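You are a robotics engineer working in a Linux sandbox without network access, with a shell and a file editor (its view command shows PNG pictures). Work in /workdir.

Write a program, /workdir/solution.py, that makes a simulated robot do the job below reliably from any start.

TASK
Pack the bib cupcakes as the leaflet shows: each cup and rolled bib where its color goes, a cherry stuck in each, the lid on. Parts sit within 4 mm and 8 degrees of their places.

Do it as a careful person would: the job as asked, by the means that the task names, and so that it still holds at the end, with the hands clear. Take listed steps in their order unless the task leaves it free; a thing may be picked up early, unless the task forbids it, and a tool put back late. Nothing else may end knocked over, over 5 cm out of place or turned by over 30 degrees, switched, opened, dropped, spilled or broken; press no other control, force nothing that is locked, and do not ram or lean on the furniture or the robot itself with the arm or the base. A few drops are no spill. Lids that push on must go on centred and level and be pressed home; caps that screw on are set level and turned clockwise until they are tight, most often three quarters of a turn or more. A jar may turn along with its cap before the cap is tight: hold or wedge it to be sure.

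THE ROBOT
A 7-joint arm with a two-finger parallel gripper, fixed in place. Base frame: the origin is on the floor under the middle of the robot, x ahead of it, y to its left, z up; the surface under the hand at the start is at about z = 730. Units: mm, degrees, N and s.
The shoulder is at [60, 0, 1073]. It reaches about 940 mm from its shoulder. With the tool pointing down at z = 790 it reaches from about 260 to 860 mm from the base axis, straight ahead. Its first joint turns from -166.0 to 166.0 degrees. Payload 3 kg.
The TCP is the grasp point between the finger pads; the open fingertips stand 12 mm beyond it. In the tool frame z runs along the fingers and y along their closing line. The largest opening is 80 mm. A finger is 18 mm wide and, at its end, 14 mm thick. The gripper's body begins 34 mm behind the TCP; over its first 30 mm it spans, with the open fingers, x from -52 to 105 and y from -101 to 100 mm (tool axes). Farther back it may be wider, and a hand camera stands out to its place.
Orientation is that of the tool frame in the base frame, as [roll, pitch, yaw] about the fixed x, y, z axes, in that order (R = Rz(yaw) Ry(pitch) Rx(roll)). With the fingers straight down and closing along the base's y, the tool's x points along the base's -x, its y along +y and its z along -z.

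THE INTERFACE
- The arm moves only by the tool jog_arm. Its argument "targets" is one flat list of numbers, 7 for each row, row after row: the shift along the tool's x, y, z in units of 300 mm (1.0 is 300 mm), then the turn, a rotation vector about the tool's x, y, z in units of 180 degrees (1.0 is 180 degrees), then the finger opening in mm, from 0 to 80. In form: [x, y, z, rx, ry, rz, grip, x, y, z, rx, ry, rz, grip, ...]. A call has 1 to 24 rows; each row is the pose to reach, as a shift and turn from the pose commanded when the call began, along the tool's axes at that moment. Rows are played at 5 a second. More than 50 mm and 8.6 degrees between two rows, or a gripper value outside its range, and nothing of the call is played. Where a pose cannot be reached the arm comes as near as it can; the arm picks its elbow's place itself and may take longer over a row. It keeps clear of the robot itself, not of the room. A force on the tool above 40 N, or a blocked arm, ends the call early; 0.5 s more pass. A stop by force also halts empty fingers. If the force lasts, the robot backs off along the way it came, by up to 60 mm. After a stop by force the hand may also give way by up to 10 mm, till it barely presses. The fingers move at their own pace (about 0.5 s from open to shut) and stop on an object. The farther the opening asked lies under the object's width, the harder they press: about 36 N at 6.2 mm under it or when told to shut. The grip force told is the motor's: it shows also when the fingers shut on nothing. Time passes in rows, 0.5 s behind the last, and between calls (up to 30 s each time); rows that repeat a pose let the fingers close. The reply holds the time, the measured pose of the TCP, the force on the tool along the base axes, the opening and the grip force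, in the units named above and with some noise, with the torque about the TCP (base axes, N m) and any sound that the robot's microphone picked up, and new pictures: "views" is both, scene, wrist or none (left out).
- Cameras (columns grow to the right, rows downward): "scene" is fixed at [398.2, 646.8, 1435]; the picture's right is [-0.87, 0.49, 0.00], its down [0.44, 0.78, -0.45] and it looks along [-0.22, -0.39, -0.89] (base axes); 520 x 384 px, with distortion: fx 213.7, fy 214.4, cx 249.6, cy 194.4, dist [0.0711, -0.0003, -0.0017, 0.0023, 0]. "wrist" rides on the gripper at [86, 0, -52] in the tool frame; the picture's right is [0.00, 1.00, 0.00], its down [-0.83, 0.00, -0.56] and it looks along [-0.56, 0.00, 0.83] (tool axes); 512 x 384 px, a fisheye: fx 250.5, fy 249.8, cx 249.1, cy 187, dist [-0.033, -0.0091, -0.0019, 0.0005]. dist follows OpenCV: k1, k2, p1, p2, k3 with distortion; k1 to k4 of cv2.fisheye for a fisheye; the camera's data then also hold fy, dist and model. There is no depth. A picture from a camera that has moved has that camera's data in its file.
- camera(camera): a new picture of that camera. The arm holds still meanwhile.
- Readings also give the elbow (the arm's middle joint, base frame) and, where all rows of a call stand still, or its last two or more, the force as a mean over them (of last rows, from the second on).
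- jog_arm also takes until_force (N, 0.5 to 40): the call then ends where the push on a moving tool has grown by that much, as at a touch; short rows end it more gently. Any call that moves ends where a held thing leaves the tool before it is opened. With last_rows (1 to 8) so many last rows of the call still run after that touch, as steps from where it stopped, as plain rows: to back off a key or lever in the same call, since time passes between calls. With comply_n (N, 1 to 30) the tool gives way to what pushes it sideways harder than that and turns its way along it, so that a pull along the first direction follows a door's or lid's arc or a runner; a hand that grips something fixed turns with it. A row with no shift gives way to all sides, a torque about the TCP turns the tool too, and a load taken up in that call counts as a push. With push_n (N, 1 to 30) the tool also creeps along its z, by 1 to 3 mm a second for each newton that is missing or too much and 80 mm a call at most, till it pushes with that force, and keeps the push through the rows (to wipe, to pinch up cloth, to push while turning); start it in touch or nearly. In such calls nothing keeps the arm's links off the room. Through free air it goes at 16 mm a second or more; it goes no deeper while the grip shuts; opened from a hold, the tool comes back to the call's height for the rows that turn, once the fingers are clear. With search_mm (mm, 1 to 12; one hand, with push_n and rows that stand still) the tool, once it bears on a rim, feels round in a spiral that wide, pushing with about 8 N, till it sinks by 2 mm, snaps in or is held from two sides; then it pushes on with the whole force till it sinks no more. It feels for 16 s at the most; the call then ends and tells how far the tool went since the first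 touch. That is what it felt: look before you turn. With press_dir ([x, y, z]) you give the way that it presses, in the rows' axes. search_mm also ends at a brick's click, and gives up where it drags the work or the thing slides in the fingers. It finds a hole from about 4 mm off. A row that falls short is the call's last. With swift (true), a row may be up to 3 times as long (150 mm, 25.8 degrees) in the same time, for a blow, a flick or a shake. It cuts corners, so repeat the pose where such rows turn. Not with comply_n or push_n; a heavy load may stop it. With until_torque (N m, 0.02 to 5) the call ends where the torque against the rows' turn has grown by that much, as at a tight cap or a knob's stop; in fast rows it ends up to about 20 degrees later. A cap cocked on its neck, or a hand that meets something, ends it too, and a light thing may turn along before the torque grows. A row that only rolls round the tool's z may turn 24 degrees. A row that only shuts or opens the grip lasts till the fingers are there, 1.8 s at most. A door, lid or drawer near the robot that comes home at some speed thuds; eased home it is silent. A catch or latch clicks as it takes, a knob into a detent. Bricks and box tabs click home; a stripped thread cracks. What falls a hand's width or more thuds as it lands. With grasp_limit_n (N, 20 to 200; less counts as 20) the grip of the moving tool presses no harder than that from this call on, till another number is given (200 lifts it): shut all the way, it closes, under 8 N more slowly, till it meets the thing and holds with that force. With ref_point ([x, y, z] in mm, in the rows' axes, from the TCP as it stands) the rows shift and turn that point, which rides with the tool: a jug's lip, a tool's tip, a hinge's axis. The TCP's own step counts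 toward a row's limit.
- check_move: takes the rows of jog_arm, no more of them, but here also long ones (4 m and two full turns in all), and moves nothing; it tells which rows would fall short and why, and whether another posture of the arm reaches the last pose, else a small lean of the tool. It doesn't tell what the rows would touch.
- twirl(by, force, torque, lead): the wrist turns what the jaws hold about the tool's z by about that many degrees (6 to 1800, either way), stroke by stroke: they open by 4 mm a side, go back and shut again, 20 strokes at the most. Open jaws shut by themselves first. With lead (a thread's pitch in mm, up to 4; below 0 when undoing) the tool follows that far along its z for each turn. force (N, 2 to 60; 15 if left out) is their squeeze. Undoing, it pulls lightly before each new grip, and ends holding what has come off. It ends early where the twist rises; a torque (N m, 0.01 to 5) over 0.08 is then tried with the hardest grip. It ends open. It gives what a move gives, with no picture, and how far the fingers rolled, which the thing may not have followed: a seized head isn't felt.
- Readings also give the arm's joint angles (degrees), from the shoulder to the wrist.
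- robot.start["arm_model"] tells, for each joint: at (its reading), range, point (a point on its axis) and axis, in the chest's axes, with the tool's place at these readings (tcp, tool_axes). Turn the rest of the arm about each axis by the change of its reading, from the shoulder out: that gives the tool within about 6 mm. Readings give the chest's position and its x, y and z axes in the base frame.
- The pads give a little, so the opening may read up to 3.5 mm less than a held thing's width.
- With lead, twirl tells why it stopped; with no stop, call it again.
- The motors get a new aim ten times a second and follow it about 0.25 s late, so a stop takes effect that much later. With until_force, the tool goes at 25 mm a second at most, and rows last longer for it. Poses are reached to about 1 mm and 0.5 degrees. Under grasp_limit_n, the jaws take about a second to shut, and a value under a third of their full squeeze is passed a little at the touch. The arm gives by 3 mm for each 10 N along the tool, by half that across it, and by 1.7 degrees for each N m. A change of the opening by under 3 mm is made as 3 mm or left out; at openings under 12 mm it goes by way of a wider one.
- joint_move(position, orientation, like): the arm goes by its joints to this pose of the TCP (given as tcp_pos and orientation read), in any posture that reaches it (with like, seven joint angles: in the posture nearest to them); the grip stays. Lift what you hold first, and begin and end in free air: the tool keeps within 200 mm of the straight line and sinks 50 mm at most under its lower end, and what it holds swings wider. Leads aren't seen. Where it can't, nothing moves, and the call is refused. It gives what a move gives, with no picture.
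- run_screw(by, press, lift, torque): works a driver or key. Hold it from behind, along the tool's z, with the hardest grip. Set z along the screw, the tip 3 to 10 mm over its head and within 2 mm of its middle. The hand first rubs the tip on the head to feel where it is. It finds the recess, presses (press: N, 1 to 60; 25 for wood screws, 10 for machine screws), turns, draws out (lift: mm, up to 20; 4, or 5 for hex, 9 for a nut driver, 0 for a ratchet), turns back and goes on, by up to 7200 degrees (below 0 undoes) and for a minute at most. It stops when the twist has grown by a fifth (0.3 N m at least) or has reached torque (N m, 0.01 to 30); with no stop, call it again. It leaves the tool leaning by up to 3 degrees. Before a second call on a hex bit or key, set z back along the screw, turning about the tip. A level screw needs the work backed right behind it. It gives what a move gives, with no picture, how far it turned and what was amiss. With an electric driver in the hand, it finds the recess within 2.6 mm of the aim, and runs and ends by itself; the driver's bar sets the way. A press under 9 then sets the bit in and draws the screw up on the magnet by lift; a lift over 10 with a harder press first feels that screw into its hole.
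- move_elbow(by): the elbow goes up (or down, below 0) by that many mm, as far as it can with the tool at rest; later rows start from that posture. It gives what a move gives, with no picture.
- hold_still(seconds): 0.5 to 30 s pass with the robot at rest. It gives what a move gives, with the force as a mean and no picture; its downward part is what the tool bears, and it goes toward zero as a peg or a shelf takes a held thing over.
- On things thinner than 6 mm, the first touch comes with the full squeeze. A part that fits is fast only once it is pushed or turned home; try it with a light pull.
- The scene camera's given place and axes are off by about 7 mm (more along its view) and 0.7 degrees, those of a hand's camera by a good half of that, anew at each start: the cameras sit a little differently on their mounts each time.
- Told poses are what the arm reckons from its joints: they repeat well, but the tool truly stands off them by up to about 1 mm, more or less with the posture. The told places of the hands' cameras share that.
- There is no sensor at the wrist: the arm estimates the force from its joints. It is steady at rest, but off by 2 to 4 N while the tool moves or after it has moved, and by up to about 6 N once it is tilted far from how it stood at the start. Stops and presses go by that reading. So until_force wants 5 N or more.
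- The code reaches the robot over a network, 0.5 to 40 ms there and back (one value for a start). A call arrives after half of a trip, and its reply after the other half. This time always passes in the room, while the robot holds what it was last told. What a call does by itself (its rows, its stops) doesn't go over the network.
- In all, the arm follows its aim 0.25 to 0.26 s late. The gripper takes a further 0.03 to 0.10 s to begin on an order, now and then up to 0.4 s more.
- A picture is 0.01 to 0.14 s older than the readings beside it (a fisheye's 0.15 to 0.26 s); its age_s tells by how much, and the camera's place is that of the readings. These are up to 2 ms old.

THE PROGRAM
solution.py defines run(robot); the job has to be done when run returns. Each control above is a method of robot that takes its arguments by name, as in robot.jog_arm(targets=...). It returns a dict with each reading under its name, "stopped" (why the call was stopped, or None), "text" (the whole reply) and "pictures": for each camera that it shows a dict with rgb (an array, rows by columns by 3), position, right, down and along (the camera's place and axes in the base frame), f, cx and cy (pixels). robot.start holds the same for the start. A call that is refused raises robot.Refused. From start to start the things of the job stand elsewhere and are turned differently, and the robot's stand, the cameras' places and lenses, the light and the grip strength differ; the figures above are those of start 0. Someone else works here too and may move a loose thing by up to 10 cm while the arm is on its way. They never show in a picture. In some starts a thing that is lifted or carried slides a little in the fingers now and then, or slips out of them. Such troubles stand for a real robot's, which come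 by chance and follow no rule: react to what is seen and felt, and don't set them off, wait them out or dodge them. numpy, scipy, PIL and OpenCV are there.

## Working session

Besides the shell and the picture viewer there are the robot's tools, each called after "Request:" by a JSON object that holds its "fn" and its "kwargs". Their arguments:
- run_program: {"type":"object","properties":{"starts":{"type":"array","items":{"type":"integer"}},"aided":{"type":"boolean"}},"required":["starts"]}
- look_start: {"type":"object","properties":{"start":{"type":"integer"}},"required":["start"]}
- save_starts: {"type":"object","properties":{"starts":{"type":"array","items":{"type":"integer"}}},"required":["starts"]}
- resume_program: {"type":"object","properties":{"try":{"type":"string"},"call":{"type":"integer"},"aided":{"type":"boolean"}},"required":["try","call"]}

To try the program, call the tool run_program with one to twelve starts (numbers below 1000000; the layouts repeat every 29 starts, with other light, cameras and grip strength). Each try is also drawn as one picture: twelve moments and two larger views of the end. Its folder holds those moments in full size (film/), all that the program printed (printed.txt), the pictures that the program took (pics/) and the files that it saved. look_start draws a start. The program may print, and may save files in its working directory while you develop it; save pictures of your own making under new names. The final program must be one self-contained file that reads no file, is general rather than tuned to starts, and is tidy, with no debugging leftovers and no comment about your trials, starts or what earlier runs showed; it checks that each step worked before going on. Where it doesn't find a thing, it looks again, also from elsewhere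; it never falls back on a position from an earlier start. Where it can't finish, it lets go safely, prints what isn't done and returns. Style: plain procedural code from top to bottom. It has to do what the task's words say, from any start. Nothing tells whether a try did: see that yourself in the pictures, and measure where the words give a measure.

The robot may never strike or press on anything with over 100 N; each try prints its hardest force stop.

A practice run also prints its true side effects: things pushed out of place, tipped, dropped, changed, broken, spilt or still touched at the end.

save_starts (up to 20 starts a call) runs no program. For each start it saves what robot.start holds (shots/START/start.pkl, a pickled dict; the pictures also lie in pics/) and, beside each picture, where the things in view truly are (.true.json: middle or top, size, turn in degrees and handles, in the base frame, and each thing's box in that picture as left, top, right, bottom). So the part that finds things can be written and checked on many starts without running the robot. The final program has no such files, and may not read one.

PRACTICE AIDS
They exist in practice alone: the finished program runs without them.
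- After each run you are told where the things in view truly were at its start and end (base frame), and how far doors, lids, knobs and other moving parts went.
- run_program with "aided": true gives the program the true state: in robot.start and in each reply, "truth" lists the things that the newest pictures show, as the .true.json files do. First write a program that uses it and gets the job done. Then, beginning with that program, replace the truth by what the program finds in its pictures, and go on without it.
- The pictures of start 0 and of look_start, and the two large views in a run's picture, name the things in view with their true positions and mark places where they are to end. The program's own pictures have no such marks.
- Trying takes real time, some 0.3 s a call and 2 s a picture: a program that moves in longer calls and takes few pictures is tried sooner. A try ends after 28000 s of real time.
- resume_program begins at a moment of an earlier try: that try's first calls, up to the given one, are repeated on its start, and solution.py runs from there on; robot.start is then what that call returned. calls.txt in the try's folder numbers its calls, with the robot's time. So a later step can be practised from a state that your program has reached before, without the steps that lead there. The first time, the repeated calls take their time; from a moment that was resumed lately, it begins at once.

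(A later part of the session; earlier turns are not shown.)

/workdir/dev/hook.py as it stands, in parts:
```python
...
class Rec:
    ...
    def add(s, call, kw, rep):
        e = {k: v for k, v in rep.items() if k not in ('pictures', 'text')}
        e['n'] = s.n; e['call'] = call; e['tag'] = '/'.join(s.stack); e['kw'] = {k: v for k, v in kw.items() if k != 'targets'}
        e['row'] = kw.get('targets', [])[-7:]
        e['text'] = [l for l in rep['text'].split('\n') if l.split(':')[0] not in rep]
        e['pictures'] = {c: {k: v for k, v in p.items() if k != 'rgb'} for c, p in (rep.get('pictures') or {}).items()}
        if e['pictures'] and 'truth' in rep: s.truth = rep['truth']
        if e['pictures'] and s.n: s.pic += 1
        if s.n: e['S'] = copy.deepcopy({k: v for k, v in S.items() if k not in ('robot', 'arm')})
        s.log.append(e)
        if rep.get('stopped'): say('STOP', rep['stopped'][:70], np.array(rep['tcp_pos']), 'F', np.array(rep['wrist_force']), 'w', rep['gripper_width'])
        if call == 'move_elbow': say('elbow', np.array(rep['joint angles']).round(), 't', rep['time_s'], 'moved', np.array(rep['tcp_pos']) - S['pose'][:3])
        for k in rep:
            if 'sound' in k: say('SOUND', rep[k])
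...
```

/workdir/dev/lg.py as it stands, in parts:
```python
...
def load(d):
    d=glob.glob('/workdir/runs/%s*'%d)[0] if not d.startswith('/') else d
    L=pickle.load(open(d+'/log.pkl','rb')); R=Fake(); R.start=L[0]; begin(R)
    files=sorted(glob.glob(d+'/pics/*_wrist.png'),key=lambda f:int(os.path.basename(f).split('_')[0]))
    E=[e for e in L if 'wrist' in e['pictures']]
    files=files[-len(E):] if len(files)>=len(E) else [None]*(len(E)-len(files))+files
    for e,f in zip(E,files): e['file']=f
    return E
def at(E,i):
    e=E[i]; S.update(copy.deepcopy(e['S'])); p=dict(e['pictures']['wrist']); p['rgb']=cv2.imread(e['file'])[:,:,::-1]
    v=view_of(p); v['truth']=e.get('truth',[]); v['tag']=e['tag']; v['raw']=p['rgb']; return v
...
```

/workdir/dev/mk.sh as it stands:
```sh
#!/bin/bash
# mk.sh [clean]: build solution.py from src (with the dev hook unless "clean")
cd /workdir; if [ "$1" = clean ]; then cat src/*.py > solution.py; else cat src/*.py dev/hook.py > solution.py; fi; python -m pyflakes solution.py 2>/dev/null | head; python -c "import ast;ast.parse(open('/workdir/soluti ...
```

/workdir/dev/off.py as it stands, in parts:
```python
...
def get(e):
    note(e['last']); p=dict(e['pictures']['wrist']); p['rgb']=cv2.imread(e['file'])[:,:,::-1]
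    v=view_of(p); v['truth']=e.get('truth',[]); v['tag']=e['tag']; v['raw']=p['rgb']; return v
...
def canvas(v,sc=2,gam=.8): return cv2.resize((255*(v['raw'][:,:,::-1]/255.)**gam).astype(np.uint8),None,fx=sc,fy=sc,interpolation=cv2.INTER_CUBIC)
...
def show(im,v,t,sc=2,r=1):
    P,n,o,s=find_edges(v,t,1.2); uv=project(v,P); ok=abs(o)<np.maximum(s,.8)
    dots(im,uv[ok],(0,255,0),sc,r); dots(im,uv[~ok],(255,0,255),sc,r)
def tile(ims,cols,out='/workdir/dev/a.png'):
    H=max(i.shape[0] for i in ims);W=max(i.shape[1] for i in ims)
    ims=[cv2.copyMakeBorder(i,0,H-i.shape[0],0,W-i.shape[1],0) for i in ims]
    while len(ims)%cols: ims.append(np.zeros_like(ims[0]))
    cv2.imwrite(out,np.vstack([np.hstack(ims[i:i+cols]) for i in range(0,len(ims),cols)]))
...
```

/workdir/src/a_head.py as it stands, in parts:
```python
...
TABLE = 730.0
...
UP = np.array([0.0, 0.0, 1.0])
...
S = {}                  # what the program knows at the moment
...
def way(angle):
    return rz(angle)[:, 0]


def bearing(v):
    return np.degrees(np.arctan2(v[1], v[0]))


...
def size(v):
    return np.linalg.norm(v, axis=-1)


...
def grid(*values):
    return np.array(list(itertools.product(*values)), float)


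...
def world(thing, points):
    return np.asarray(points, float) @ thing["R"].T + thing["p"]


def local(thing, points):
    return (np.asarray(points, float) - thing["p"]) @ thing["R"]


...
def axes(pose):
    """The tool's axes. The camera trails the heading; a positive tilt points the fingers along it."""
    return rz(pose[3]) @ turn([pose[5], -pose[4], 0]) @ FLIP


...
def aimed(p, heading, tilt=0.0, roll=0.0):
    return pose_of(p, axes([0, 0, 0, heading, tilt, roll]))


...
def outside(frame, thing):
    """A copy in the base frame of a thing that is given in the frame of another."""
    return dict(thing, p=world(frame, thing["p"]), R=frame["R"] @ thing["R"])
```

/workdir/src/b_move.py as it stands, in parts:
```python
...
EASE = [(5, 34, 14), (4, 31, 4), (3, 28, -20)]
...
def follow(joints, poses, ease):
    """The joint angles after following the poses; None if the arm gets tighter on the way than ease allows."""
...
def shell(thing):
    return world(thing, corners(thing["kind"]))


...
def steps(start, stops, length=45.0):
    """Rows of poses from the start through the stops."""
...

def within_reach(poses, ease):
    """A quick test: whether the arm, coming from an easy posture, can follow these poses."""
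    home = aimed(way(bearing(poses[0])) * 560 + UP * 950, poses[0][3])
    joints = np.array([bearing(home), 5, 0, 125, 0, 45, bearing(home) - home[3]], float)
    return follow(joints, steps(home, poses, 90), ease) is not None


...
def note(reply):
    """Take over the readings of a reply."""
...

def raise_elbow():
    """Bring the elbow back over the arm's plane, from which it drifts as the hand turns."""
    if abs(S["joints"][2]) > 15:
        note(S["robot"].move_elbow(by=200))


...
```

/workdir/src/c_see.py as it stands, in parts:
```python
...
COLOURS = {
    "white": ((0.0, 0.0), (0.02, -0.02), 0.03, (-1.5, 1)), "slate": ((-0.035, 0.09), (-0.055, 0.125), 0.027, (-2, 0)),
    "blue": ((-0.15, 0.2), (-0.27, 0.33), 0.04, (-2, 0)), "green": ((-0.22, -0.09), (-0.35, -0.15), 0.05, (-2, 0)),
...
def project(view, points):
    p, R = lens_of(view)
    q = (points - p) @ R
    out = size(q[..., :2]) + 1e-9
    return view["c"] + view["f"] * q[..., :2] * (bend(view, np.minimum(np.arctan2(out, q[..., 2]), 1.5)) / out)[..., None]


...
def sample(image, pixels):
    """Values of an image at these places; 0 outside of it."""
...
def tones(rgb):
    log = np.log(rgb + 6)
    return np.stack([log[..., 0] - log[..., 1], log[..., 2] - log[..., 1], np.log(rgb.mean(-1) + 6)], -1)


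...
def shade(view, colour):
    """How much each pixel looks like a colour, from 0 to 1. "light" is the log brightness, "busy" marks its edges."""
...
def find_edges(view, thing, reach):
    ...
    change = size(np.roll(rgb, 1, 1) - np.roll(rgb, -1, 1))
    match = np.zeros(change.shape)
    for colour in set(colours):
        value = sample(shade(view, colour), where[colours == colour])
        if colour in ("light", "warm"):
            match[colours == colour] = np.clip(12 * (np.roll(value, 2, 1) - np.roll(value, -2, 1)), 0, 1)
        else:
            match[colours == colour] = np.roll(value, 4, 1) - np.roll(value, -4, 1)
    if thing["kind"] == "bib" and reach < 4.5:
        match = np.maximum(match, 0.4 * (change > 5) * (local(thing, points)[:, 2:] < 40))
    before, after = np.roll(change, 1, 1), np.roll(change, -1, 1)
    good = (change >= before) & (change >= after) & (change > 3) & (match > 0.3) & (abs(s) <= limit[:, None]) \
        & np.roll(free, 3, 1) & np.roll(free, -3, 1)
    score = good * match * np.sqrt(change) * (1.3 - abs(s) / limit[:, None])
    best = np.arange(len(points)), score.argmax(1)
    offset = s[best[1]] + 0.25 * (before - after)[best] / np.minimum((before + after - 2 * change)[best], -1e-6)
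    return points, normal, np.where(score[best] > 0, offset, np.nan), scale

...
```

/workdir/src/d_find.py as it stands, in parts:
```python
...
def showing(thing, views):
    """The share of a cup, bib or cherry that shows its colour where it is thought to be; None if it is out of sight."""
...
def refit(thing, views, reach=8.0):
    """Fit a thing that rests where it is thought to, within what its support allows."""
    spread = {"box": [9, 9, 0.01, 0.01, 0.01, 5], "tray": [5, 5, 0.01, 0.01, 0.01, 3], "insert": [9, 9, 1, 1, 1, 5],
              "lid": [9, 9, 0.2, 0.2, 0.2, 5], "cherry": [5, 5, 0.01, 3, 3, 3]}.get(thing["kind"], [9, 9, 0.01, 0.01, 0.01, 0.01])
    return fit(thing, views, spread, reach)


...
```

```bash
cd /workdir; for s in 70 60 72; do echo "== $s"; grep -v "fit box\|fit insert" runs/023_start$s/trace.txt | cut -c1-230 | tail -n 22; done
```

```text
== 70
c47 p14 pack_round: tray [('green bib', 1.0), ('blue bib', 0.88), ('pink bib', 0.69), ('yellow bib', 0.79), ('brown cup', 0.97), ('brown cup', 0.77), ('white cup', 0.56), ('white cup', 0.47)]
c49 p15 take/check_near: fit brown cup 0.74 err [-0.8 -1.4 -0. ] lean 0.0/0
c55 p15 pack_round: took brown cup pose [620. 227. 857.  30.  -0.   9.] w 3.3 j [ 31.  28. -11. 113.  22.  42. -25.]
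c57 p16 pack_round/bring: load [ 1.2 19.1 41.2] [0.0, 0.18, -0.98] w 3.3 err [-0.3  0.2  0.7] lean 0.6/1 0.9 0.9 1
c59 p16 pack_round: seated pose [335.  527.1 772.3  29.1  -0.2  10.2] dz 1.2 F [0.9 1.1 4.1] j [ 62.  36.   1. 119.  22.  22.  13.]
c64 p17 pack_round/confirm: fit brown cup 0.89 err [-0.  -0.2 -0. ] lean 0.0/0
c66 p17 pack_round/read_tray: elbow [ 49.  16. -18. 115.   6.  49.  -2.] t 115.9 moved [-0.2  0.1  0. ]
c67 p18 pack_round: tray [('green bib', 0.93), ('blue bib', 0.75), ('pink bib', 0.74), ('yellow bib', 0.75), ('brown cup', 0.99), ('white cup', 0.57), ('white cup', 0.41)]
c69 p19 take/check_near: fit white cup 0.72 err [-0.6  0.1  0. ] lean 0.0/0
c75 p19 pack_round: took white cup pose [431. 324. 857.  30.   0.  -9.] w 3.7 j [ 59.  14. -16. 137. -10.  32.  22.]
c77 p20 pack_round/bring: load [  0.9 -19.4  40.6] [0.02, -0.17, -0.98] w 3.7 err [-0.  -0.5  1.3] lean 0.8/1 0.52 0.6 19
c79 p20 pack_round: seated pose [365.7 513.6 772.   29.5  -0.7 -10.1] dz 1.4 F [-0.1  1.7  0.4] j [ 69.  39.  -8. 110.  -5.  38.  36.]
c84 p21 pack_round/confirm: fit white cup 0.74 err [ 0.3 -1.7 -0. ] lean 0.0/0
c86 p22 pack_round: tray [('green bib', 0.93), ('blue bib', 0.85), ('pink bib', 0.75), ('yellow bib', 0.84), ('brown cup', 0.98), ('white cup', 0.48)]
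c88 p23 take/check_near: fit white cup 0.58 err [-1.1 -0.2  0. ] lean 0.0/0
c88 p23 take/check_near: TROUBLE the white cup is not where it was
c90 p24 pack_round: tray [('green bib', 1.0), ('blue bib', 0.83), ('pink bib', 0.75), ('yellow bib', 0.86), ('brown cup', 1.0), ('white cup', 0.5)]
c92 p25 take/check_near: fit white cup 0.63 err [-0.6 -0.2  0. ] lean 0.0/0
c92 p25 take/check_near: TROUBLE the white cup is not where it was
c94 p26 pack_round: tray [('green bib', 0.96), ('blue bib', 0.79), ('pink bib', 0.73), ('yellow bib', 0.8), ('brown cup', 0.97), ('white cup', 0.5)]
c96 p27 take/check_near: fit white cup 0.54 err [-0.3  0.4  0. ] lean 0.0/0
c96 p27 take/check_near: TROUBLE the white cup is not where it was
== 60
c49 p15 pack_round: tray [('green bib', 0.93), ('blue bib', 0.67), ('pink bib', 0.72), ('yellow bib', 0.77), ('brown cup', 0.84), ('brown cup', 0.8), ('white cup', 0.62), ('white cup', 0.47)]
c51 p16 take/check_near: fit brown cup 0.71 err [0.4 1.1 0. ] lean 0.0/0
c57 p16 pack_round: took brown cup pose [620. 155. 858.  30.  -0.  10.] w 3.8 j [ 29.  26. -16. 118.  24.  43. -34.]
c59 p17 pack_round/bring: load [ 1.3 19.1 39.7] [-0.05, 0.16, -0.99] w 3.8 err [-0.5 -0.   1.1] lean 2.6/1 0.75 0.79 19
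c61 p17 pack_round: seated pose [432.9 553.  771.6  19.5   2.6   9.4] dz 1.6 F [-0.7 -1.1  0. ] j [ 62.  44.  -7. 103.  23.  27.  18.]
c66 p18 pack_round/confirm: fit brown cup 0.84 err [-1.  -0.1 -0. ] lean 0.0/0
c68 p18 pack_round/read_tray: elbow [ 55.  18. -25. 114.  10.  50.  -4.] t 125.9 moved [ 0.  -0.1 -0.1]
c69 p19 pack_round: tray [('green bib', 0.97), ('blue bib', 0.75), ('pink bib', 0.74), ('yellow bib', 0.87), ('brown cup', 0.84), ('white cup', 0.57), ('white cup', 0.46)]
c71 p20 take/check_near: fit white cup 0.71 err [-0.3  1.2  0. ] lean 0.0/0
c77 p20 pack_round: took white cup pose [454. 341. 858.  30.  -0. -10.] w 3.8 j [ 64.  18. -21. 132.  -5.  34.  18.]
c79 p21 pack_round/bring: load [  1.1 -19.5  40.5] [-0.01, -0.16, -0.99] w 4.1 err [-0.1 -0.2  0.5] lean 0.8/0 0.42 0.43 19
c81 p21 pack_round: seated pose [326.9 572.8 772.  139.8   0.5  -9.2] dz 1.2 F [-1.3 -1.6  1.1] j [ 59.  39.   5. 113. -15.  19. -63.]
c86 p22 pack_round/confirm: fit white cup 0.65 err [-0.9  2.5 -0. ] lean 0.0/0
c88 p23 pack_round: tray [('green bib', 0.94), ('blue bib', 0.8), ('pink bib', 0.79), ('yellow bib', 0.77), ('brown cup', 0.82), ('white cup', 0.62)]
c90 p24 take/check_near: fit white cup 0.57 err [-0.5  1.4  0. ] lean 0.0/0
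c90 p24 take/check_near: TROUBLE the white cup is not where it was
c92 p25 pack_round: tray [('green bib', 1.0), ('blue bib', 0.75), ('pink bib', 0.82), ('yellow bib', 0.81), ('brown cup', 0.8), ('white cup', 0.6)]
c94 p26 take/check_near: fit white cup 0.58 err [-0.6  1.3  0. ] lean 0.0/0
c94 p26 take/check_near: TROUBLE the white cup is not where it was
c96 p27 pack_round: tray [('green bib', 0.97), ('blue bib', 0.69), ('pink bib', 0.82), ('yellow bib', 0.77), ('brown cup', 0.9), ('white cup', 0.61)]
c98 p28 take/check_near: fit white cup 0.56 err [-0.5  0.5  0. ] lean 0.0/0
c98 p28 take/check_near: TROUBLE the white cup is not where it was
== 72
c40 p12 pack_insert: seated pose [364.  361.3 772.8 161.3  -0.2  -0.3] dz -0.5 F [1.4 0.4 1.6] j [ 31.  25.  15. 140. -24.  16. -94.]
c45 p12 confirm/inspect: elbow [  22.    7.   28.  143.   -6.   31. -101.] t 77.8 moved [0.1 0.  0. ]
c48 p14 pack_round: tray [('green bib', 0.93), ('blue bib', 0.77), ('pink bib', 0.93), ('yellow bib', 0.82), ('brown cup', 0.83), ('brown cup', 0.76), ('white cup', 0.57), ('white cup', 0.76)]
c50 p15 take/check_near: fit brown cup 0.86 err [ 0.  -1.1 -0. ] lean 0.0/0
c56 p15 pack_round: took brown cup pose [590. 147. 858.   0.   0.  10.] w 3.1 j [  3.  20.  12. 129.  11.  30.   4.]
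c58 p16 pack_round/bring: load [-0.3 18.5 40.7] [0.02, 0.18, -0.98] w 3.1 err [ 0.2 -0.3  0.4] lean 1.1/0 0.75 0.82 19
c60 p16 pack_round/bring: STOP stopped in row 22: the force on the tool changed by as much as was ask [336.9 328.6 771.1] F [0.8 0.1 0.5] w 3.1
c60 p16 pack_round: seated pose [336.9 328.6 771.1  72.   -1.   10.3] dz 0.5 F [0.8 0.1 0.5] j [ 20.  24.  25. 145.  -4.  19. -25.]
c65 p16 confirm/inspect: elbow [ 16.   7.  34. 143.  -8.  31. -16.] t 118.0 moved [ 0.1 -0.1  0.1]
c66 p17 pack_round/confirm: fit brown cup 0.86 err [ 0.9  0.4 -0. ] lean 0.0/0
c68 p17 pack_round/read_tray: elbow [  0.   6.  20. 129.  -3.  45.   4.] t 121.8 moved [-0.1  0.3  0. ]
c69 p18 pack_round: tray [('green bib', 0.96), ('blue bib', 0.76), ('pink bib', 0.85), ('yellow bib', 0.95), ('brown cup', 0.74), ('white cup', 0.6), ('white cup', 0.63)]
c71 p19 take/check_near: fit white cup 0.57 err [-0.2 -0.   0. ] lean 0.0/0
c71 p19 take/check_near: TROUBLE the white cup is not where it was
c73 p19 pack_round/read_tray: elbow [  2.   6.  19. 129.  -3.  45.   4.] t 131.6 moved [ 0.   0.3 -0.1]
c74 p20 pack_round: tray [('green bib', 0.94), ('blue bib', 0.73), ('pink bib', 0.92), ('yellow bib', 0.92), ('brown cup', 0.73), ('white cup', 0.5), ('white cup', 0.68)]
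c76 p21 take/check_near: fit white cup 0.78 err [-1.3 -0.1  0. ] lean 0.0/0
c76 p21 take/check_near: TROUBLE the white cup is not where it was
c78 p21 pack_round/read_tray: elbow [  0.   6.  20. 129.  -3.  46.   4.] t 139.2 moved [ 0.1  0.2 -0.1]
c79 p22 pack_round: tray [('green bib', 0.91), ('blue bib', 0.71), ('pink bib', 0.94), ('yellow bib', 0.92), ('brown cup', 0.81), ('white cup', 0.56), ('white cup', 0.59)]
c81 p23 take/check_near: fit white cup 0.52 err [-0.5 -0.   0. ] lean 0.0/0
c81 p23 take/check_near: TROUBLE the white cup is not where it was
```

```bash
cd /workdir/dev; cat > q10.py <<'E'
from lg import *
ims=[]
for run,pics in (('023_start70',(19,20,23)),('023_start60',(20,21,24)),('023_start72',(19,21))):
    E=load(run)
    for i in pics:
        v=at(E,i)
        if S['load']: t=outside(v['tool'],S['load'])
        else: t=min([t for t in S['things'] if t['kind']=='cup'],key=lambda t:size(t['p']-S['pose'][:3])); refit(t,[v],4)
        P=world(t,grid([-12,0,12],[-12,0,12],[36])); tn=sample(tones(v['rgb'])-S['white'],project(v,P))
        print(run,i,showing(t,[v]),tn.mean(0).round(3).tolist(),tn.std(0).round(3).tolist(),S['white'].round(2).tolist())
        sc=3;h=70;im=canvas(v,sc,.7); show(im,v,t,sc,1); c=project(v,shell(t).mean(0)).astype(int)
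        m=cv2.resize((255*np.dstack([shade(v,'slate'),shade(v,'white'),shade(v,'wood')])).astype(np.uint8),None,fx=sc,fy=sc)
        ims.append(np.vstack([cv2.copyMakeBorder(x,h*sc,h*sc,h*sc,h*sc,0)[c[1]*sc:(c[1]+2*h)*sc,c[0]*sc:(c[0]+2*h)*sc][::-1,::-1] for x in (im,m)]))
ims=[cv2.resize(i,None,fx=.55,fy=.55,interpolation=cv2.INTER_AREA) for i in ims]
tile(ims,8)
E
python q10.py
```

```text
023_start70 19 0.7047401 [0.00800000037997961, -0.024000000208616257, -1.430999994277954] [0.010999999940395355, 0.023000000044703484, 0.19599999487400055] [0.019999999552965164, -0.05000000074505806, 5.510000228881836]
023_start70 20 0.2650726 [0.027000000700354576, -0.04500000178813934, -1.5180000066757202] [0.01899999938905239, 0.029999999329447746, 0.4970000088214874] [0.019999999552965164, -0.05000000074505806, 5.510000228881836]
023_start70 23 0.20874146 [0.035999998450279236, -0.06300000101327896, -1.8760000467300415] [0.012000000104308128, 0.013000000268220901, 0.17900000512599945] [0.019999999552965164, -0.05000000074505806, 5.510000228881836]
023_start60 20 0.54362404 [0.014000000432133675, -0.03200000151991844, -1.6160000562667847] [0.019999999552965164, 0.01600000075995922, 0.24500000476837158] [-0.0, -0.05000000074505806, 5.349999904632568]
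023_start60 21 0.73670405 [0.0, -0.02199999988079071, -1.0390000343322754] [0.02199999988079071, 0.03999999910593033, 0.35600000619888306] [-0.0, -0.05000000074505806, 5.349999904632568]
023_start60 24 0.2864016 [0.023000000044703484, -0.06199999898672104, -1.8949999809265137] [0.017000000923871994, 0.023000000044703484, 0.2639999985694885] [-0.0, -0.05000000074505806, 5.349999904632568]
023_start72 19 0.47365534 [0.02800000086426735, -0.057999998331069946, -1.49399995803833] [0.017000000923871994, 0.03700000047683716, 0.1720000058412552] [0.029999999329447746, -0.05000000074505806, 5.46999979019165]
023_start72 21 0.44867384 [0.027000000700354576, -0.06400000303983688, -1.5410000085830688] [0.013000000268220901, 0.03200000151991844, 0.18199999630451202] [0.029999999329447746, -0.05000000074505806, 5.46999979019165]
```

View /workdir/dev/a.png

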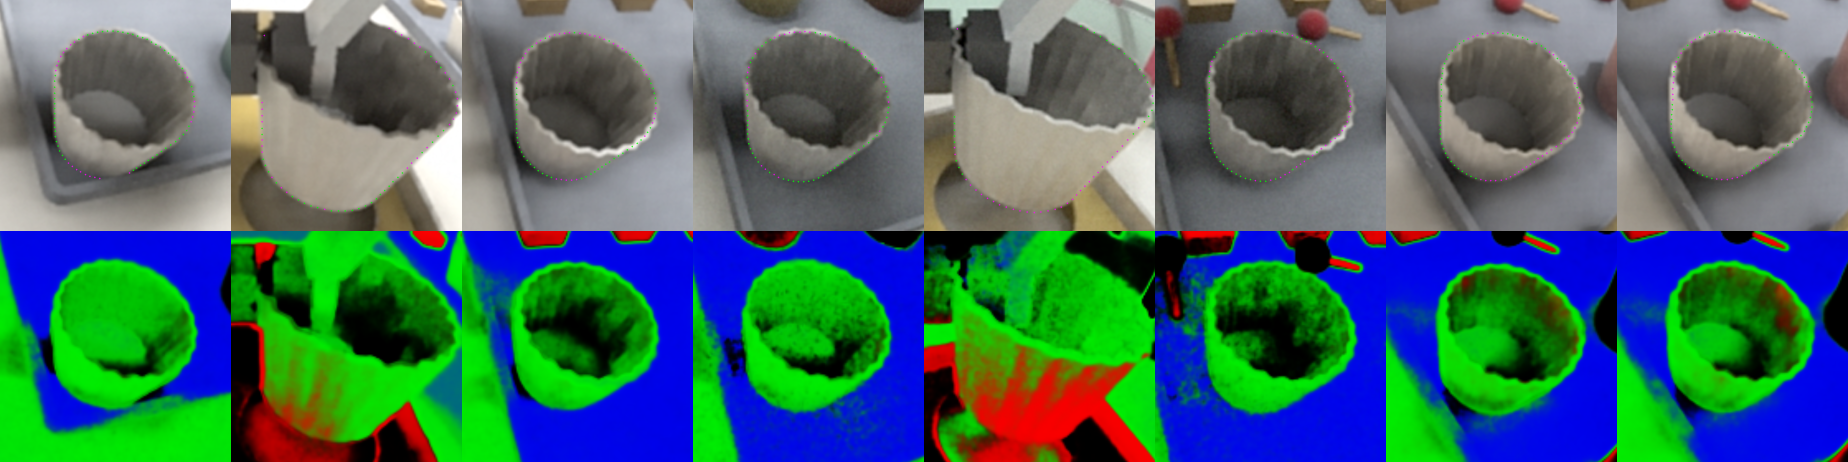

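```bash
cd /workdir; python - <<'E'
s=open('src/c_see.py').read()
s=s.replace('"white": ((0.0, 0.0), (0.02, -0.02), 0.03, (-1.5, 1))','"white": ((0.0, 0.0), (0.035, -0.07), 0.03, (-2.4, 1))')
s=s.replace('''    if thing["kind"] == "bib" and reach < 4.5:
        match = np.maximum(match, 0.4 * (change > 5) * (local(thing, points)[:, 2:] < 40))''','''    if thing["kind"] in ("cup", "bib") and reach < 4.5:
        match = np.maximum(match, 0.4 * (change > 5) * (local(thing, points)[:, 2:] < 36))''')
open('src/c_see.py','w').write(s)
s=open('src/b_move.py').read()
s=s.replace('''def raise_elbow():
    """Bring the elbow back over the arm's plane, from which it drifts as the hand turns."""
    if abs(S["joints"][2]) > 15:
        note(S["robot"].move_elbow(by=200))
''','''def square_up():
    """High over the table, bring the arm back into its plane, from which it drifts as the hand turns."""
    pose = S["pose"]
    if abs(S["joints"][2]) > 15 and S["load"] is None and pose[2] > TABLE + 190:
        joints = follow(easy_joints(pose), steps(easy_pose(pose), [pose]), EASE[1])
        if joints is not None:
            orientation = Rotation.from_matrix(axes(pose)).as_euler("xyz", degrees=True)
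            note(S["robot"].joint_move(position=pose[:3].tolist(), orientation=orientation.tolist(), like=joints.tolist()))
''')
s=s.replace('''def within_reach(poses, ease):
    """A quick test: whether the arm, coming from an easy posture, can follow these poses."""
    home = aimed(way(bearing(poses[0])) * 560 + UP * 950, poses[0][3])
    joints = np.array([bearing(home), 5, 0, 125, 0, 45, bearing(home) - home[3]], float)
    return follow(joints, steps(home, poses, 90), ease) is not None
''','''def from_easy(poses, ease):
    """The joint angles after following the poses from an easy posture; None if they are out of reach."""
    home = aimed(way(bearing(poses[0])) * 560 + UP * 950, poses[0][3])
    joints = np.array([bearing(home), 5, 0, 125, 0, 45, bearing(home) - home[3]], float)
    return follow(joints, steps(home, poses, 90), ease)


def within_reach(poses, ease):
    return from_easy(poses, ease) is not None
''')
s=s.replace("follow(easy_joints(pose), steps(easy_pose(pose), [pose]), EASE[1])","from_easy([pose], EASE[1])")
open('src/b_move.py','w').write(s)
s=open('src/d_find.py').read()
s=s.replace("raise_elbow()","square_up()")
open('src/d_find.py','w').write(s)
s=open('dev/hook.py').read()
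s=s.replace("call == 'move_elbow'","call == 'joint_move'")
open('dev/hook.py','w').write(s)
E
cd dev; python q10.py | cut -c1-30; cat q4.py; grep -n "grip on" -B6 ../runs/023_start70/trace.txt | cut -c1-200
```

```text
023_start70 19 0.77360064 [0.0
023_start70 20 0.7138929 [0.02
023_start70 23 0.73863035 [0.0
023_start60 20 0.71513027 [0.0
023_start60 21 0.7939369 [0.0,
023_start60 24 0.7348068 [0.02
023_start72 19 0.7358183 [0.02
023_start72 21 0.7441019 [0.02
from off import *
np.set_printoptions(precision=2)
for d in RUNS:
    V=prep(d); W=[v for v in V if v['tag']=='survey']; TV=[v for v in V if v['tag']=='tray']; out=d[-2:]; T=time.time()
    for k in('box','lid','insert','tray'): S[k]=[t for v in V for t in truth(v,k)][0]
    box=S['box']; S['things']=[S['box'],S['lid'],S['insert']]
    S['leaflet']=make('leaflet',[2000,0,0])
    out+=' heart '+str([{k:round(float(x),2) for k,x in heart_marks(box,v).items()} for v in V if v['tag'] in('box','survey','tray','insert') and heart_marks(box,v)]).replace(' ','')
    out+=' legs %.2f'%legs_mark(S['insert'],V[:7])
    t0=S['tray']; b=bearing(box['p'])
    f=search(make('tray',box['p']+way(b-90)*200),W,300,range(0,360,4),2,100); tray=f[0]
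    out+=' tray %.2f/%.2f'%(f[0]['score'],f[1]['score']); S['things'].append(tray); S['tray']=tray
    e0=(tray['p']-t0['p'])[:2]; q=refit(tray,TV[:1]); out+=' %s %.2f %s %.1f'%(e0.round(),q,(local(t0,tray['p']))[:2].round(1),wrap(yaw(tray)-yaw(t0)))
    print(out,'%.1fs'%(time.time()-T))
13-c30 p10 pack_insert/bring: STOP stopped in row 24: the force on the tool changed by as much as was ask [377.7 548.5 772. ] F [-0.2  0.9  1.4] w 2.0
14-c30 p10 pack_insert: seated pose [377.7 548.5 772.  134.2   0.1  -0.1] dz 0.6 F [-0.2  0.9  1.4] j [ 54.  41.   6. 106.  -7.  33. -70.]
15-c35 p11 confirm/inspect: fit box 0.95 err [-0.4  0.4 -0. ] yaw 0.4 lean 0.0/0
16-c35 p11 pack_insert/confirm: fit insert 0.79 err [-0.2  0.4  0.4] yaw 0.3 lean 0.1/0
17-c37 p12 pack_round: tray [('green bib', 0.97), ('blue bib', 0.86), ('pink bib', 0.8), ('yellow bib', 0.85), ('brown cup', 0.96), ('brown cup', 0.73), ('white cup', 0.54), ('white cup', 0.43)]
18-c39 p13 take/check_near: fit brown cup 0.80 err [ 0.1 -0.8  0. ] lean 0.0/0
19:c45 p13 pack_round/take: TROUBLE the grip on the brown cup failed
```

```bash
cd /workdir/dev; cat q5.py | head -30; python - <<'E'
import pickle,numpy as np
np.set_printoptions(suppress=True,precision=1,linewidth=170)
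L=pickle.load(open('../runs/023_start70/log.pkl','rb'))
for e in L[37:48]:
    print(e['n'],e['call'],e.get('tcp_pos'),e.get('gripper_width'),e.get('grasp_force'),e.get('wrist_force'),e.get('time_s'),[t['centre'] for t in e.get('truth',[]) if 'cup' in t['name'] and t['centre'][1]<290])
E
```

```text
from off import *
for d in RUNS:
    V=prep(d); W=[v for v in V if v['tag']=='survey']; TV=[v for v in V if v['tag']=='tray']; out=d[-2:]; T=time.time()
    for k in('box','lid','insert','tray'): S[k]=[t for v in V for t in truth(v,k)][0]
    S['things']=[S['box'],S['lid'],S['insert'],S['tray']]; S['leaflet']=make('leaflet',[2000,0,0]); refit(S['tray'],TV)
    tt=[t for t in truth(TV[0]) if t['kind'] in('cup','bib')]; coloured(TV,tt); al=[]
    for k,c,n in(('bib','blue',1),('bib','green',1),('bib','yellow',1),('bib','pink',1),('cup','brown',2),('cup','white',2)):
        f=find_upright(k,c,n+1,TV[:1],S['tray']['p'],260); S['things']+=f[:n]
        e=[min([size((g['p']-t['p'])[:2]) for t in tt if t['kind']==k and t['colour']==c]+[99]) for g in f]
        out+=' |%s %s'%(c[:2],' '.join('%.2f+%.2f:%.0f'%(g['score'],g['share'],x) for g,x in zip(f,e)))
    print(out,'%.1fs'%(time.time()-T))
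    tc=[t for t in truth(TV[0],'cherry')]; out='     '
    for g in find_cherries(6,TV,S['tray']['p'],230):
        t=min(tc,key=lambda t:size(t['p']-g['p'])); out+=' | %s %.2f %.2f %.2f e%.0f a%.0f'%('L' if lean(t)>45 else 'S',g['score'],g.get('stick',0),g.get('share',0),size(t['p']-g['p']),between(t['R'][:,2],g['R'][:,2]))
    print(out,len(tc))
37 camera None None None None None [[589.0, 189.0, 754.0]]
38 jog_arm [606.9, 157.4, 834.7] 19.8 0.1 [-0.3, 0.1, 0.6] 68.6 [[589.0, 189.0, 754.0]]
39 camera None None None None None [[589.0, 189.0, 754.0]]
40 jog_arm [607.1, 157.0, 833.6] 19.8 0.0 [-0.7, 0.6, 1.4] 70.2 [[589.0, 189.0, 754.0]]
41 jog_arm [603.5, 163.8, 784.3] 19.8 0.1 [-1.5, 2.3, 0.9] 72.9 [[608.0, 251.0, 754.0]]
42 jog_arm [601.8, 165.5, 772.1] 19.8 0.0 [-0.2, 0.9, 1.1] 75.0 [[608.0, 251.0, 754.0]]
43 jog_arm [601.8, 165.5, 772.2] 0.0 6.3 [-0.2, 1.1, 1.1] 76.5 [[608.0, 251.0, 754.0]]
44 jog_arm [601.8, 165.5, 772.2] 20.0 0.1 [-0.2, 1.1, 1.0] 77.8 [[608.0, 251.0, 754.0]]
45 jog_arm [606.9, 157.1, 833.9] 20.0 0.0 [1.2, 0.2, 0.1] 79.0 [[608.0, 251.0, 754.0]]
46 jog_arm [573.5, 313.6, 960.8] 20.0 0.1 [-0.1, 1.4, -2.1] 81.3 [[608.0, 251.0, 754.0]]
47 camera None None None None None [[608.0, 251.0, 754.0]]
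```

```bash
cd /workdir/dev; python q5.py | grep -v "^    " | sed 's/.*|br/|br/' ; cd ..; dev/mk.sh
```

```text
|br 0.87+0.90:1 0.93+0.83:1 |wh 1.02+0.80:3 1.12+0.57:2 1.8s
|br 0.91+0.82:2 0.87+0.60:1 |wh 1.23+0.44:1 1.11+0.56:2 1.8s
|br 0.93+0.84:0 0.88+0.74:2 |wh 1.07+0.67:3 1.03+0.57:1 0.55+0.37:99 1.6s
|br 0.85+0.82:1 0.83+0.82:0 |wh 1.18+0.79:2 1.04+0.67:2 1.9s
|br 0.89+0.93:0 0.86+0.82:1 |wh 1.02+0.67:3 1.01+0.62:1 1.7s
|br 0.91+0.84:1 0.87+0.74:1 |wh 1.14+0.62:2 0.81+0.46:0 1.7s
|br 0.90+0.86:2 0.84+0.64:2 |wh 1.05+0.59:3 0.96+0.60:1 1.4s
|br 0.93+0.81:0 0.86+0.67:2 |wh 1.21+0.71:2 1.12+0.63:2 1.6s
|br 0.93+0.87:1 0.88+0.89:2 |wh 1.11+0.58:1 0.86+0.58:3 1.7s
|br 0.91+0.80:1 0.85+0.70:1 |wh 1.16+0.43:1 0.90+0.54:1 2.0s
|br 0.86+0.86:1 0.84+0.68:1 |wh 1.11+0.69:1 0.95+0.58:2 1.7s
|br 0.94+0.86:2 0.89+0.80:2 |wh 1.22+0.78:1 0.86+0.53:0 1.9s
|br 0.93+0.89:1 0.85+0.83:0 |wh 1.22+0.86:2 1.04+0.79:1 1.7s
1439 solution.py
```

Request:
{"fn": "run_program", "kwargs": {"starts": [70,60,72], "aided": true}}

```text
start 70: the program ran to its end; ended at 669 s after 368 calls; force stops 0; side effects: none; picture: runs/024_start70/film.png
truly, at the start (base frame, mm): cupcake box middle [378.0, 548.0, 748.0], turned -46.0 degrees; card insert middle [128.0, 693.0, 759.0], turned -47.0 degrees; clear lid middle [269.0, 826.0, 783.0], turned -47.0 degrees; baking cup middle [445.0, 301.0, 754.0], turned -25.0 degrees; rolled bib middle [663.0, 380.0, 763.0], turned -45.0 degrees; felt cherry pick middle [661.0, 500.0, 757.0], turned -45.0 degrees; baking cup middle [589.0, 189.0, 754.0], turned -45.0 degrees; rolled bib middle [538.0, 373.0, 763.0], turned 25.0 degrees; felt cherry pick middle [702.0, 458.0, 757.0], turned -45.0 degrees; baking cup middle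 [610.0, 327.0, 754.0], turned -156.0 degrees; rolled bib middle [530.0, 247.0, 763.0], turned 95.0 degrees; felt cherry pick middle [718.0, 338.0, 741.0], turned -79.0 degrees; baking cup middle [591.0, 448.0, 754.0], turned -104.0 degrees; rolled bib middle [680.0, 271.0, 763.0], turned -20.0 degrees; felt cherry pick middle [748.0, 373.0, 741.0], turned 173.0 degrees; lid tray middle [200.0, 761.0, 736.0], turned -47.0 degrees
truly, at the end (base frame, mm): cupcake box middle [379.0, 548.0, 748.0], turned -46.0 degrees; card insert middle [379.0, 548.0, 758.0], turned -45.0 degrees; clear lid middle [379.0, 548.0, 800.0], turned 44.0 degrees; baking cup middle [379.0, 491.0, 753.0], turned -28.0 degrees; rolled bib middle [380.0, 606.0, 765.0], turned -45.0 degrees; felt cherry pick middle [321.0, 548.0, 791.0], turned -44.0 degrees; baking cup middle [322.0, 549.0, 753.0], turned -44.0 degrees; rolled bib middle [435.0, 547.0, 765.0], turned 25.0 degrees; felt cherry pick middle [382.0, 481.0, 793.0], turned -31.0 degrees; baking cup middle [436.0, 547.0, 753.0], turned -159.0 degrees; rolled bib middle [321.0, 549.0, 765.0], turned 111.0 degrees; felt cherry pick middle [434.0, 548.0, 791.0], turned -149.0 degrees; baking cup middle [379.0, 606.0, 753.0], turned -37.0 degrees; rolled bib middle [378.0, 492.0, 765.0], turned -19.0 degrees; felt cherry pick middle [380.0, 605.0, 791.0], turned -147.0 degrees; lid tray middle [200.0, 761.0, 736.0], turned -47.0 degrees
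Trouble: no way to take the cherry
Trouble: no way to take the cherry
The end.

start 60: the program ran to its end; ended at 539 s after 280 calls; force stops 0; side effects: none; picture: runs/024_start60/film.png
truly, at the start (base frame, mm): cupcake box middle [377.0, 544.0, 748.0], turned 170.0 degrees; card insert middle [123.0, 687.0, 759.0], turned -53.0 degrees; clear lid middle [277.0, 802.0, 783.0], turned -53.0 degrees; baking cup middle [467.0, 318.0, 754.0], turned 91.0 degrees; rolled bib middle [658.0, 366.0, 763.0], turned 65.0 degrees; felt cherry pick middle [620.0, 496.0, 741.0], turned 134.0 degrees; baking cup middle [606.0, 177.0, 754.0], turned -24.0 degrees; rolled bib middle [538.0, 373.0, 763.0], turned 25.0 degrees; felt cherry pick middle [686.0, 434.0, 741.0], turned -143.0 degrees; baking cup middle [597.0, 314.0, 754.0], turned -45.0 degrees; rolled bib middle [563.0, 242.0, 763.0], turned -146.0 degrees; felt cherry pick middle [699.0, 302.0, 741.0], turned 176.0 degrees; baking cup middle [605.0, 439.0, 754.0], turned -45.0 degrees; rolled bib middle [655.0, 255.0, 763.0], turned 165.0 degrees; bib tray middle [626.0, 343.0, 739.0], turned -45.0 degrees
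truly, at the end (base frame, mm): cupcake box middle [377.0, 544.0, 748.0], turned 170.0 degrees; card insert middle [377.0, 544.0, 758.0], turned -10.0 degrees; clear lid middle [277.0, 802.0, 783.0], turned -53.0 degrees; baking cup middle [344.0, 592.0, 753.0], turned -159.0 degrees; rolled bib middle [410.0, 497.0, 765.0], turned 69.0 degrees; felt cherry pick middle [620.0, 496.0, 741.0], turned 134.0 degrees; baking cup middle [423.0, 577.0, 753.0], turned -36.0 degrees; rolled bib middle [331.0, 512.0, 765.0], turned 30.0 degrees; felt cherry pick middle [686.0, 434.0, 741.0], turned -143.0 degrees; baking cup middle [330.0, 511.0, 753.0], turned -40.0 degrees; rolled bib middle [422.0, 578.0, 765.0], turned -156.0 degrees; felt cherry pick middle [423.0, 578.0, 791.0], turned 95.0 degrees; baking cup middle [410.0, 496.0, 753.0], turned -70.0 degrees; rolled bib middle [343.0, 593.0, 765.0], turned 170.0 degrees; felt cherry pick middle [734.0, 375.0, 741.0], turned -133.0 degrees; bib tray middle [626.0, 343.0, 739.0], turned -45.0 degrees
Trouble: the hand met something on its way to the cherry
Trouble: no way to take the cherry
Trouble: the hand met something on its way to the cherry

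start 72: the program ran to its end; ended at 175 s after 65 calls; force stops 0; side effects: none; picture: runs/024_start72/film.png
truly, at the start (base frame, mm): cupcake box middle [364.0, 362.0, 748.0], turned -19.0 degrees; card insert middle [121.0, 555.0, 759.0], turned -50.0 degrees; clear lid middle [268.0, 679.0, 783.0], turned -50.0 degrees; baking cup middle [465.0, 165.0, 754.0], turned -44.0 degrees; rolled bib middle [628.0, 231.0, 763.0], turned -137.0 degrees; felt cherry pick middle [653.0, 360.0, 757.0], turned -45.0 degrees; baking cup middle [584.0, 49.0, 754.0], turned -44.0 degrees; rolled bib middle [531.0, 232.0, 763.0], turned 26.0 degrees; felt cherry pick middle [725.0, 247.0, 741.0], turned -77.0 degrees; baking cup middle [590.0, 174.0, 754.0], turned -44.0 degrees; rolled bib middle [525.0, 107.0, 763.0], turned 96.0 degrees; felt cherry pick middle [721.0, 164.0, 741.0], turned 101.0 degrees; baking cup middle [579.0, 300.0, 754.0], turned -58.0 degrees; rolled bib middle [645.0, 102.0, 763.0], turned 175.0 degrees; felt cherry pick middle [667.0, 295.0, 741.0], turned -171.0 degrees
truly, at the end (base frame, mm): cupcake box middle [364.0, 362.0, 748.0], turned -19.0 degrees; card insert middle [632.0, 182.0, 797.0], turned -91.0 degrees; clear lid middle [268.0, 679.0, 783.0], turned -50.0 degrees; baking cup middle [465.0, 165.0, 754.0], turned -44.0 degrees; rolled bib middle [628.0, 231.0, 763.0], turned -137.0 degrees; felt cherry pick middle [653.0, 360.0, 757.0], turned -45.0 degrees; baking cup middle [178.0, 551.0, 754.0], turned -92.0 degrees; rolled bib middle [531.0, 232.0, 763.0], turned 26.0 degrees; felt cherry pick middle [725.0, 247.0, 741.0], turned -77.0 degrees; baking cup middle [592.0, 174.0, 754.0],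 turned -46.0 degrees; rolled bib middle [525.0, 107.0, 763.0], turned 96.0 degrees; felt cherry pick middle [721.0, 164.0, 741.0], turned 101.0 degrees; baking cup middle [579.0, 300.0, 754.0], turned -58.0 degrees; rolled bib middle [645.0, 102.0, 763.0], turned 175.0 degrees; felt cherry pick middle [667.0, 295.0, 741.0], turned -171.0 degrees; bib tray middle [619.0, 203.0, 739.0], turned -44.0 degrees
Trouble: the insert has slipped out of the hand
Trouble: no way to take the white cup
Trouble: no way to take the white cup
Trouble: no way to take the white cup
```

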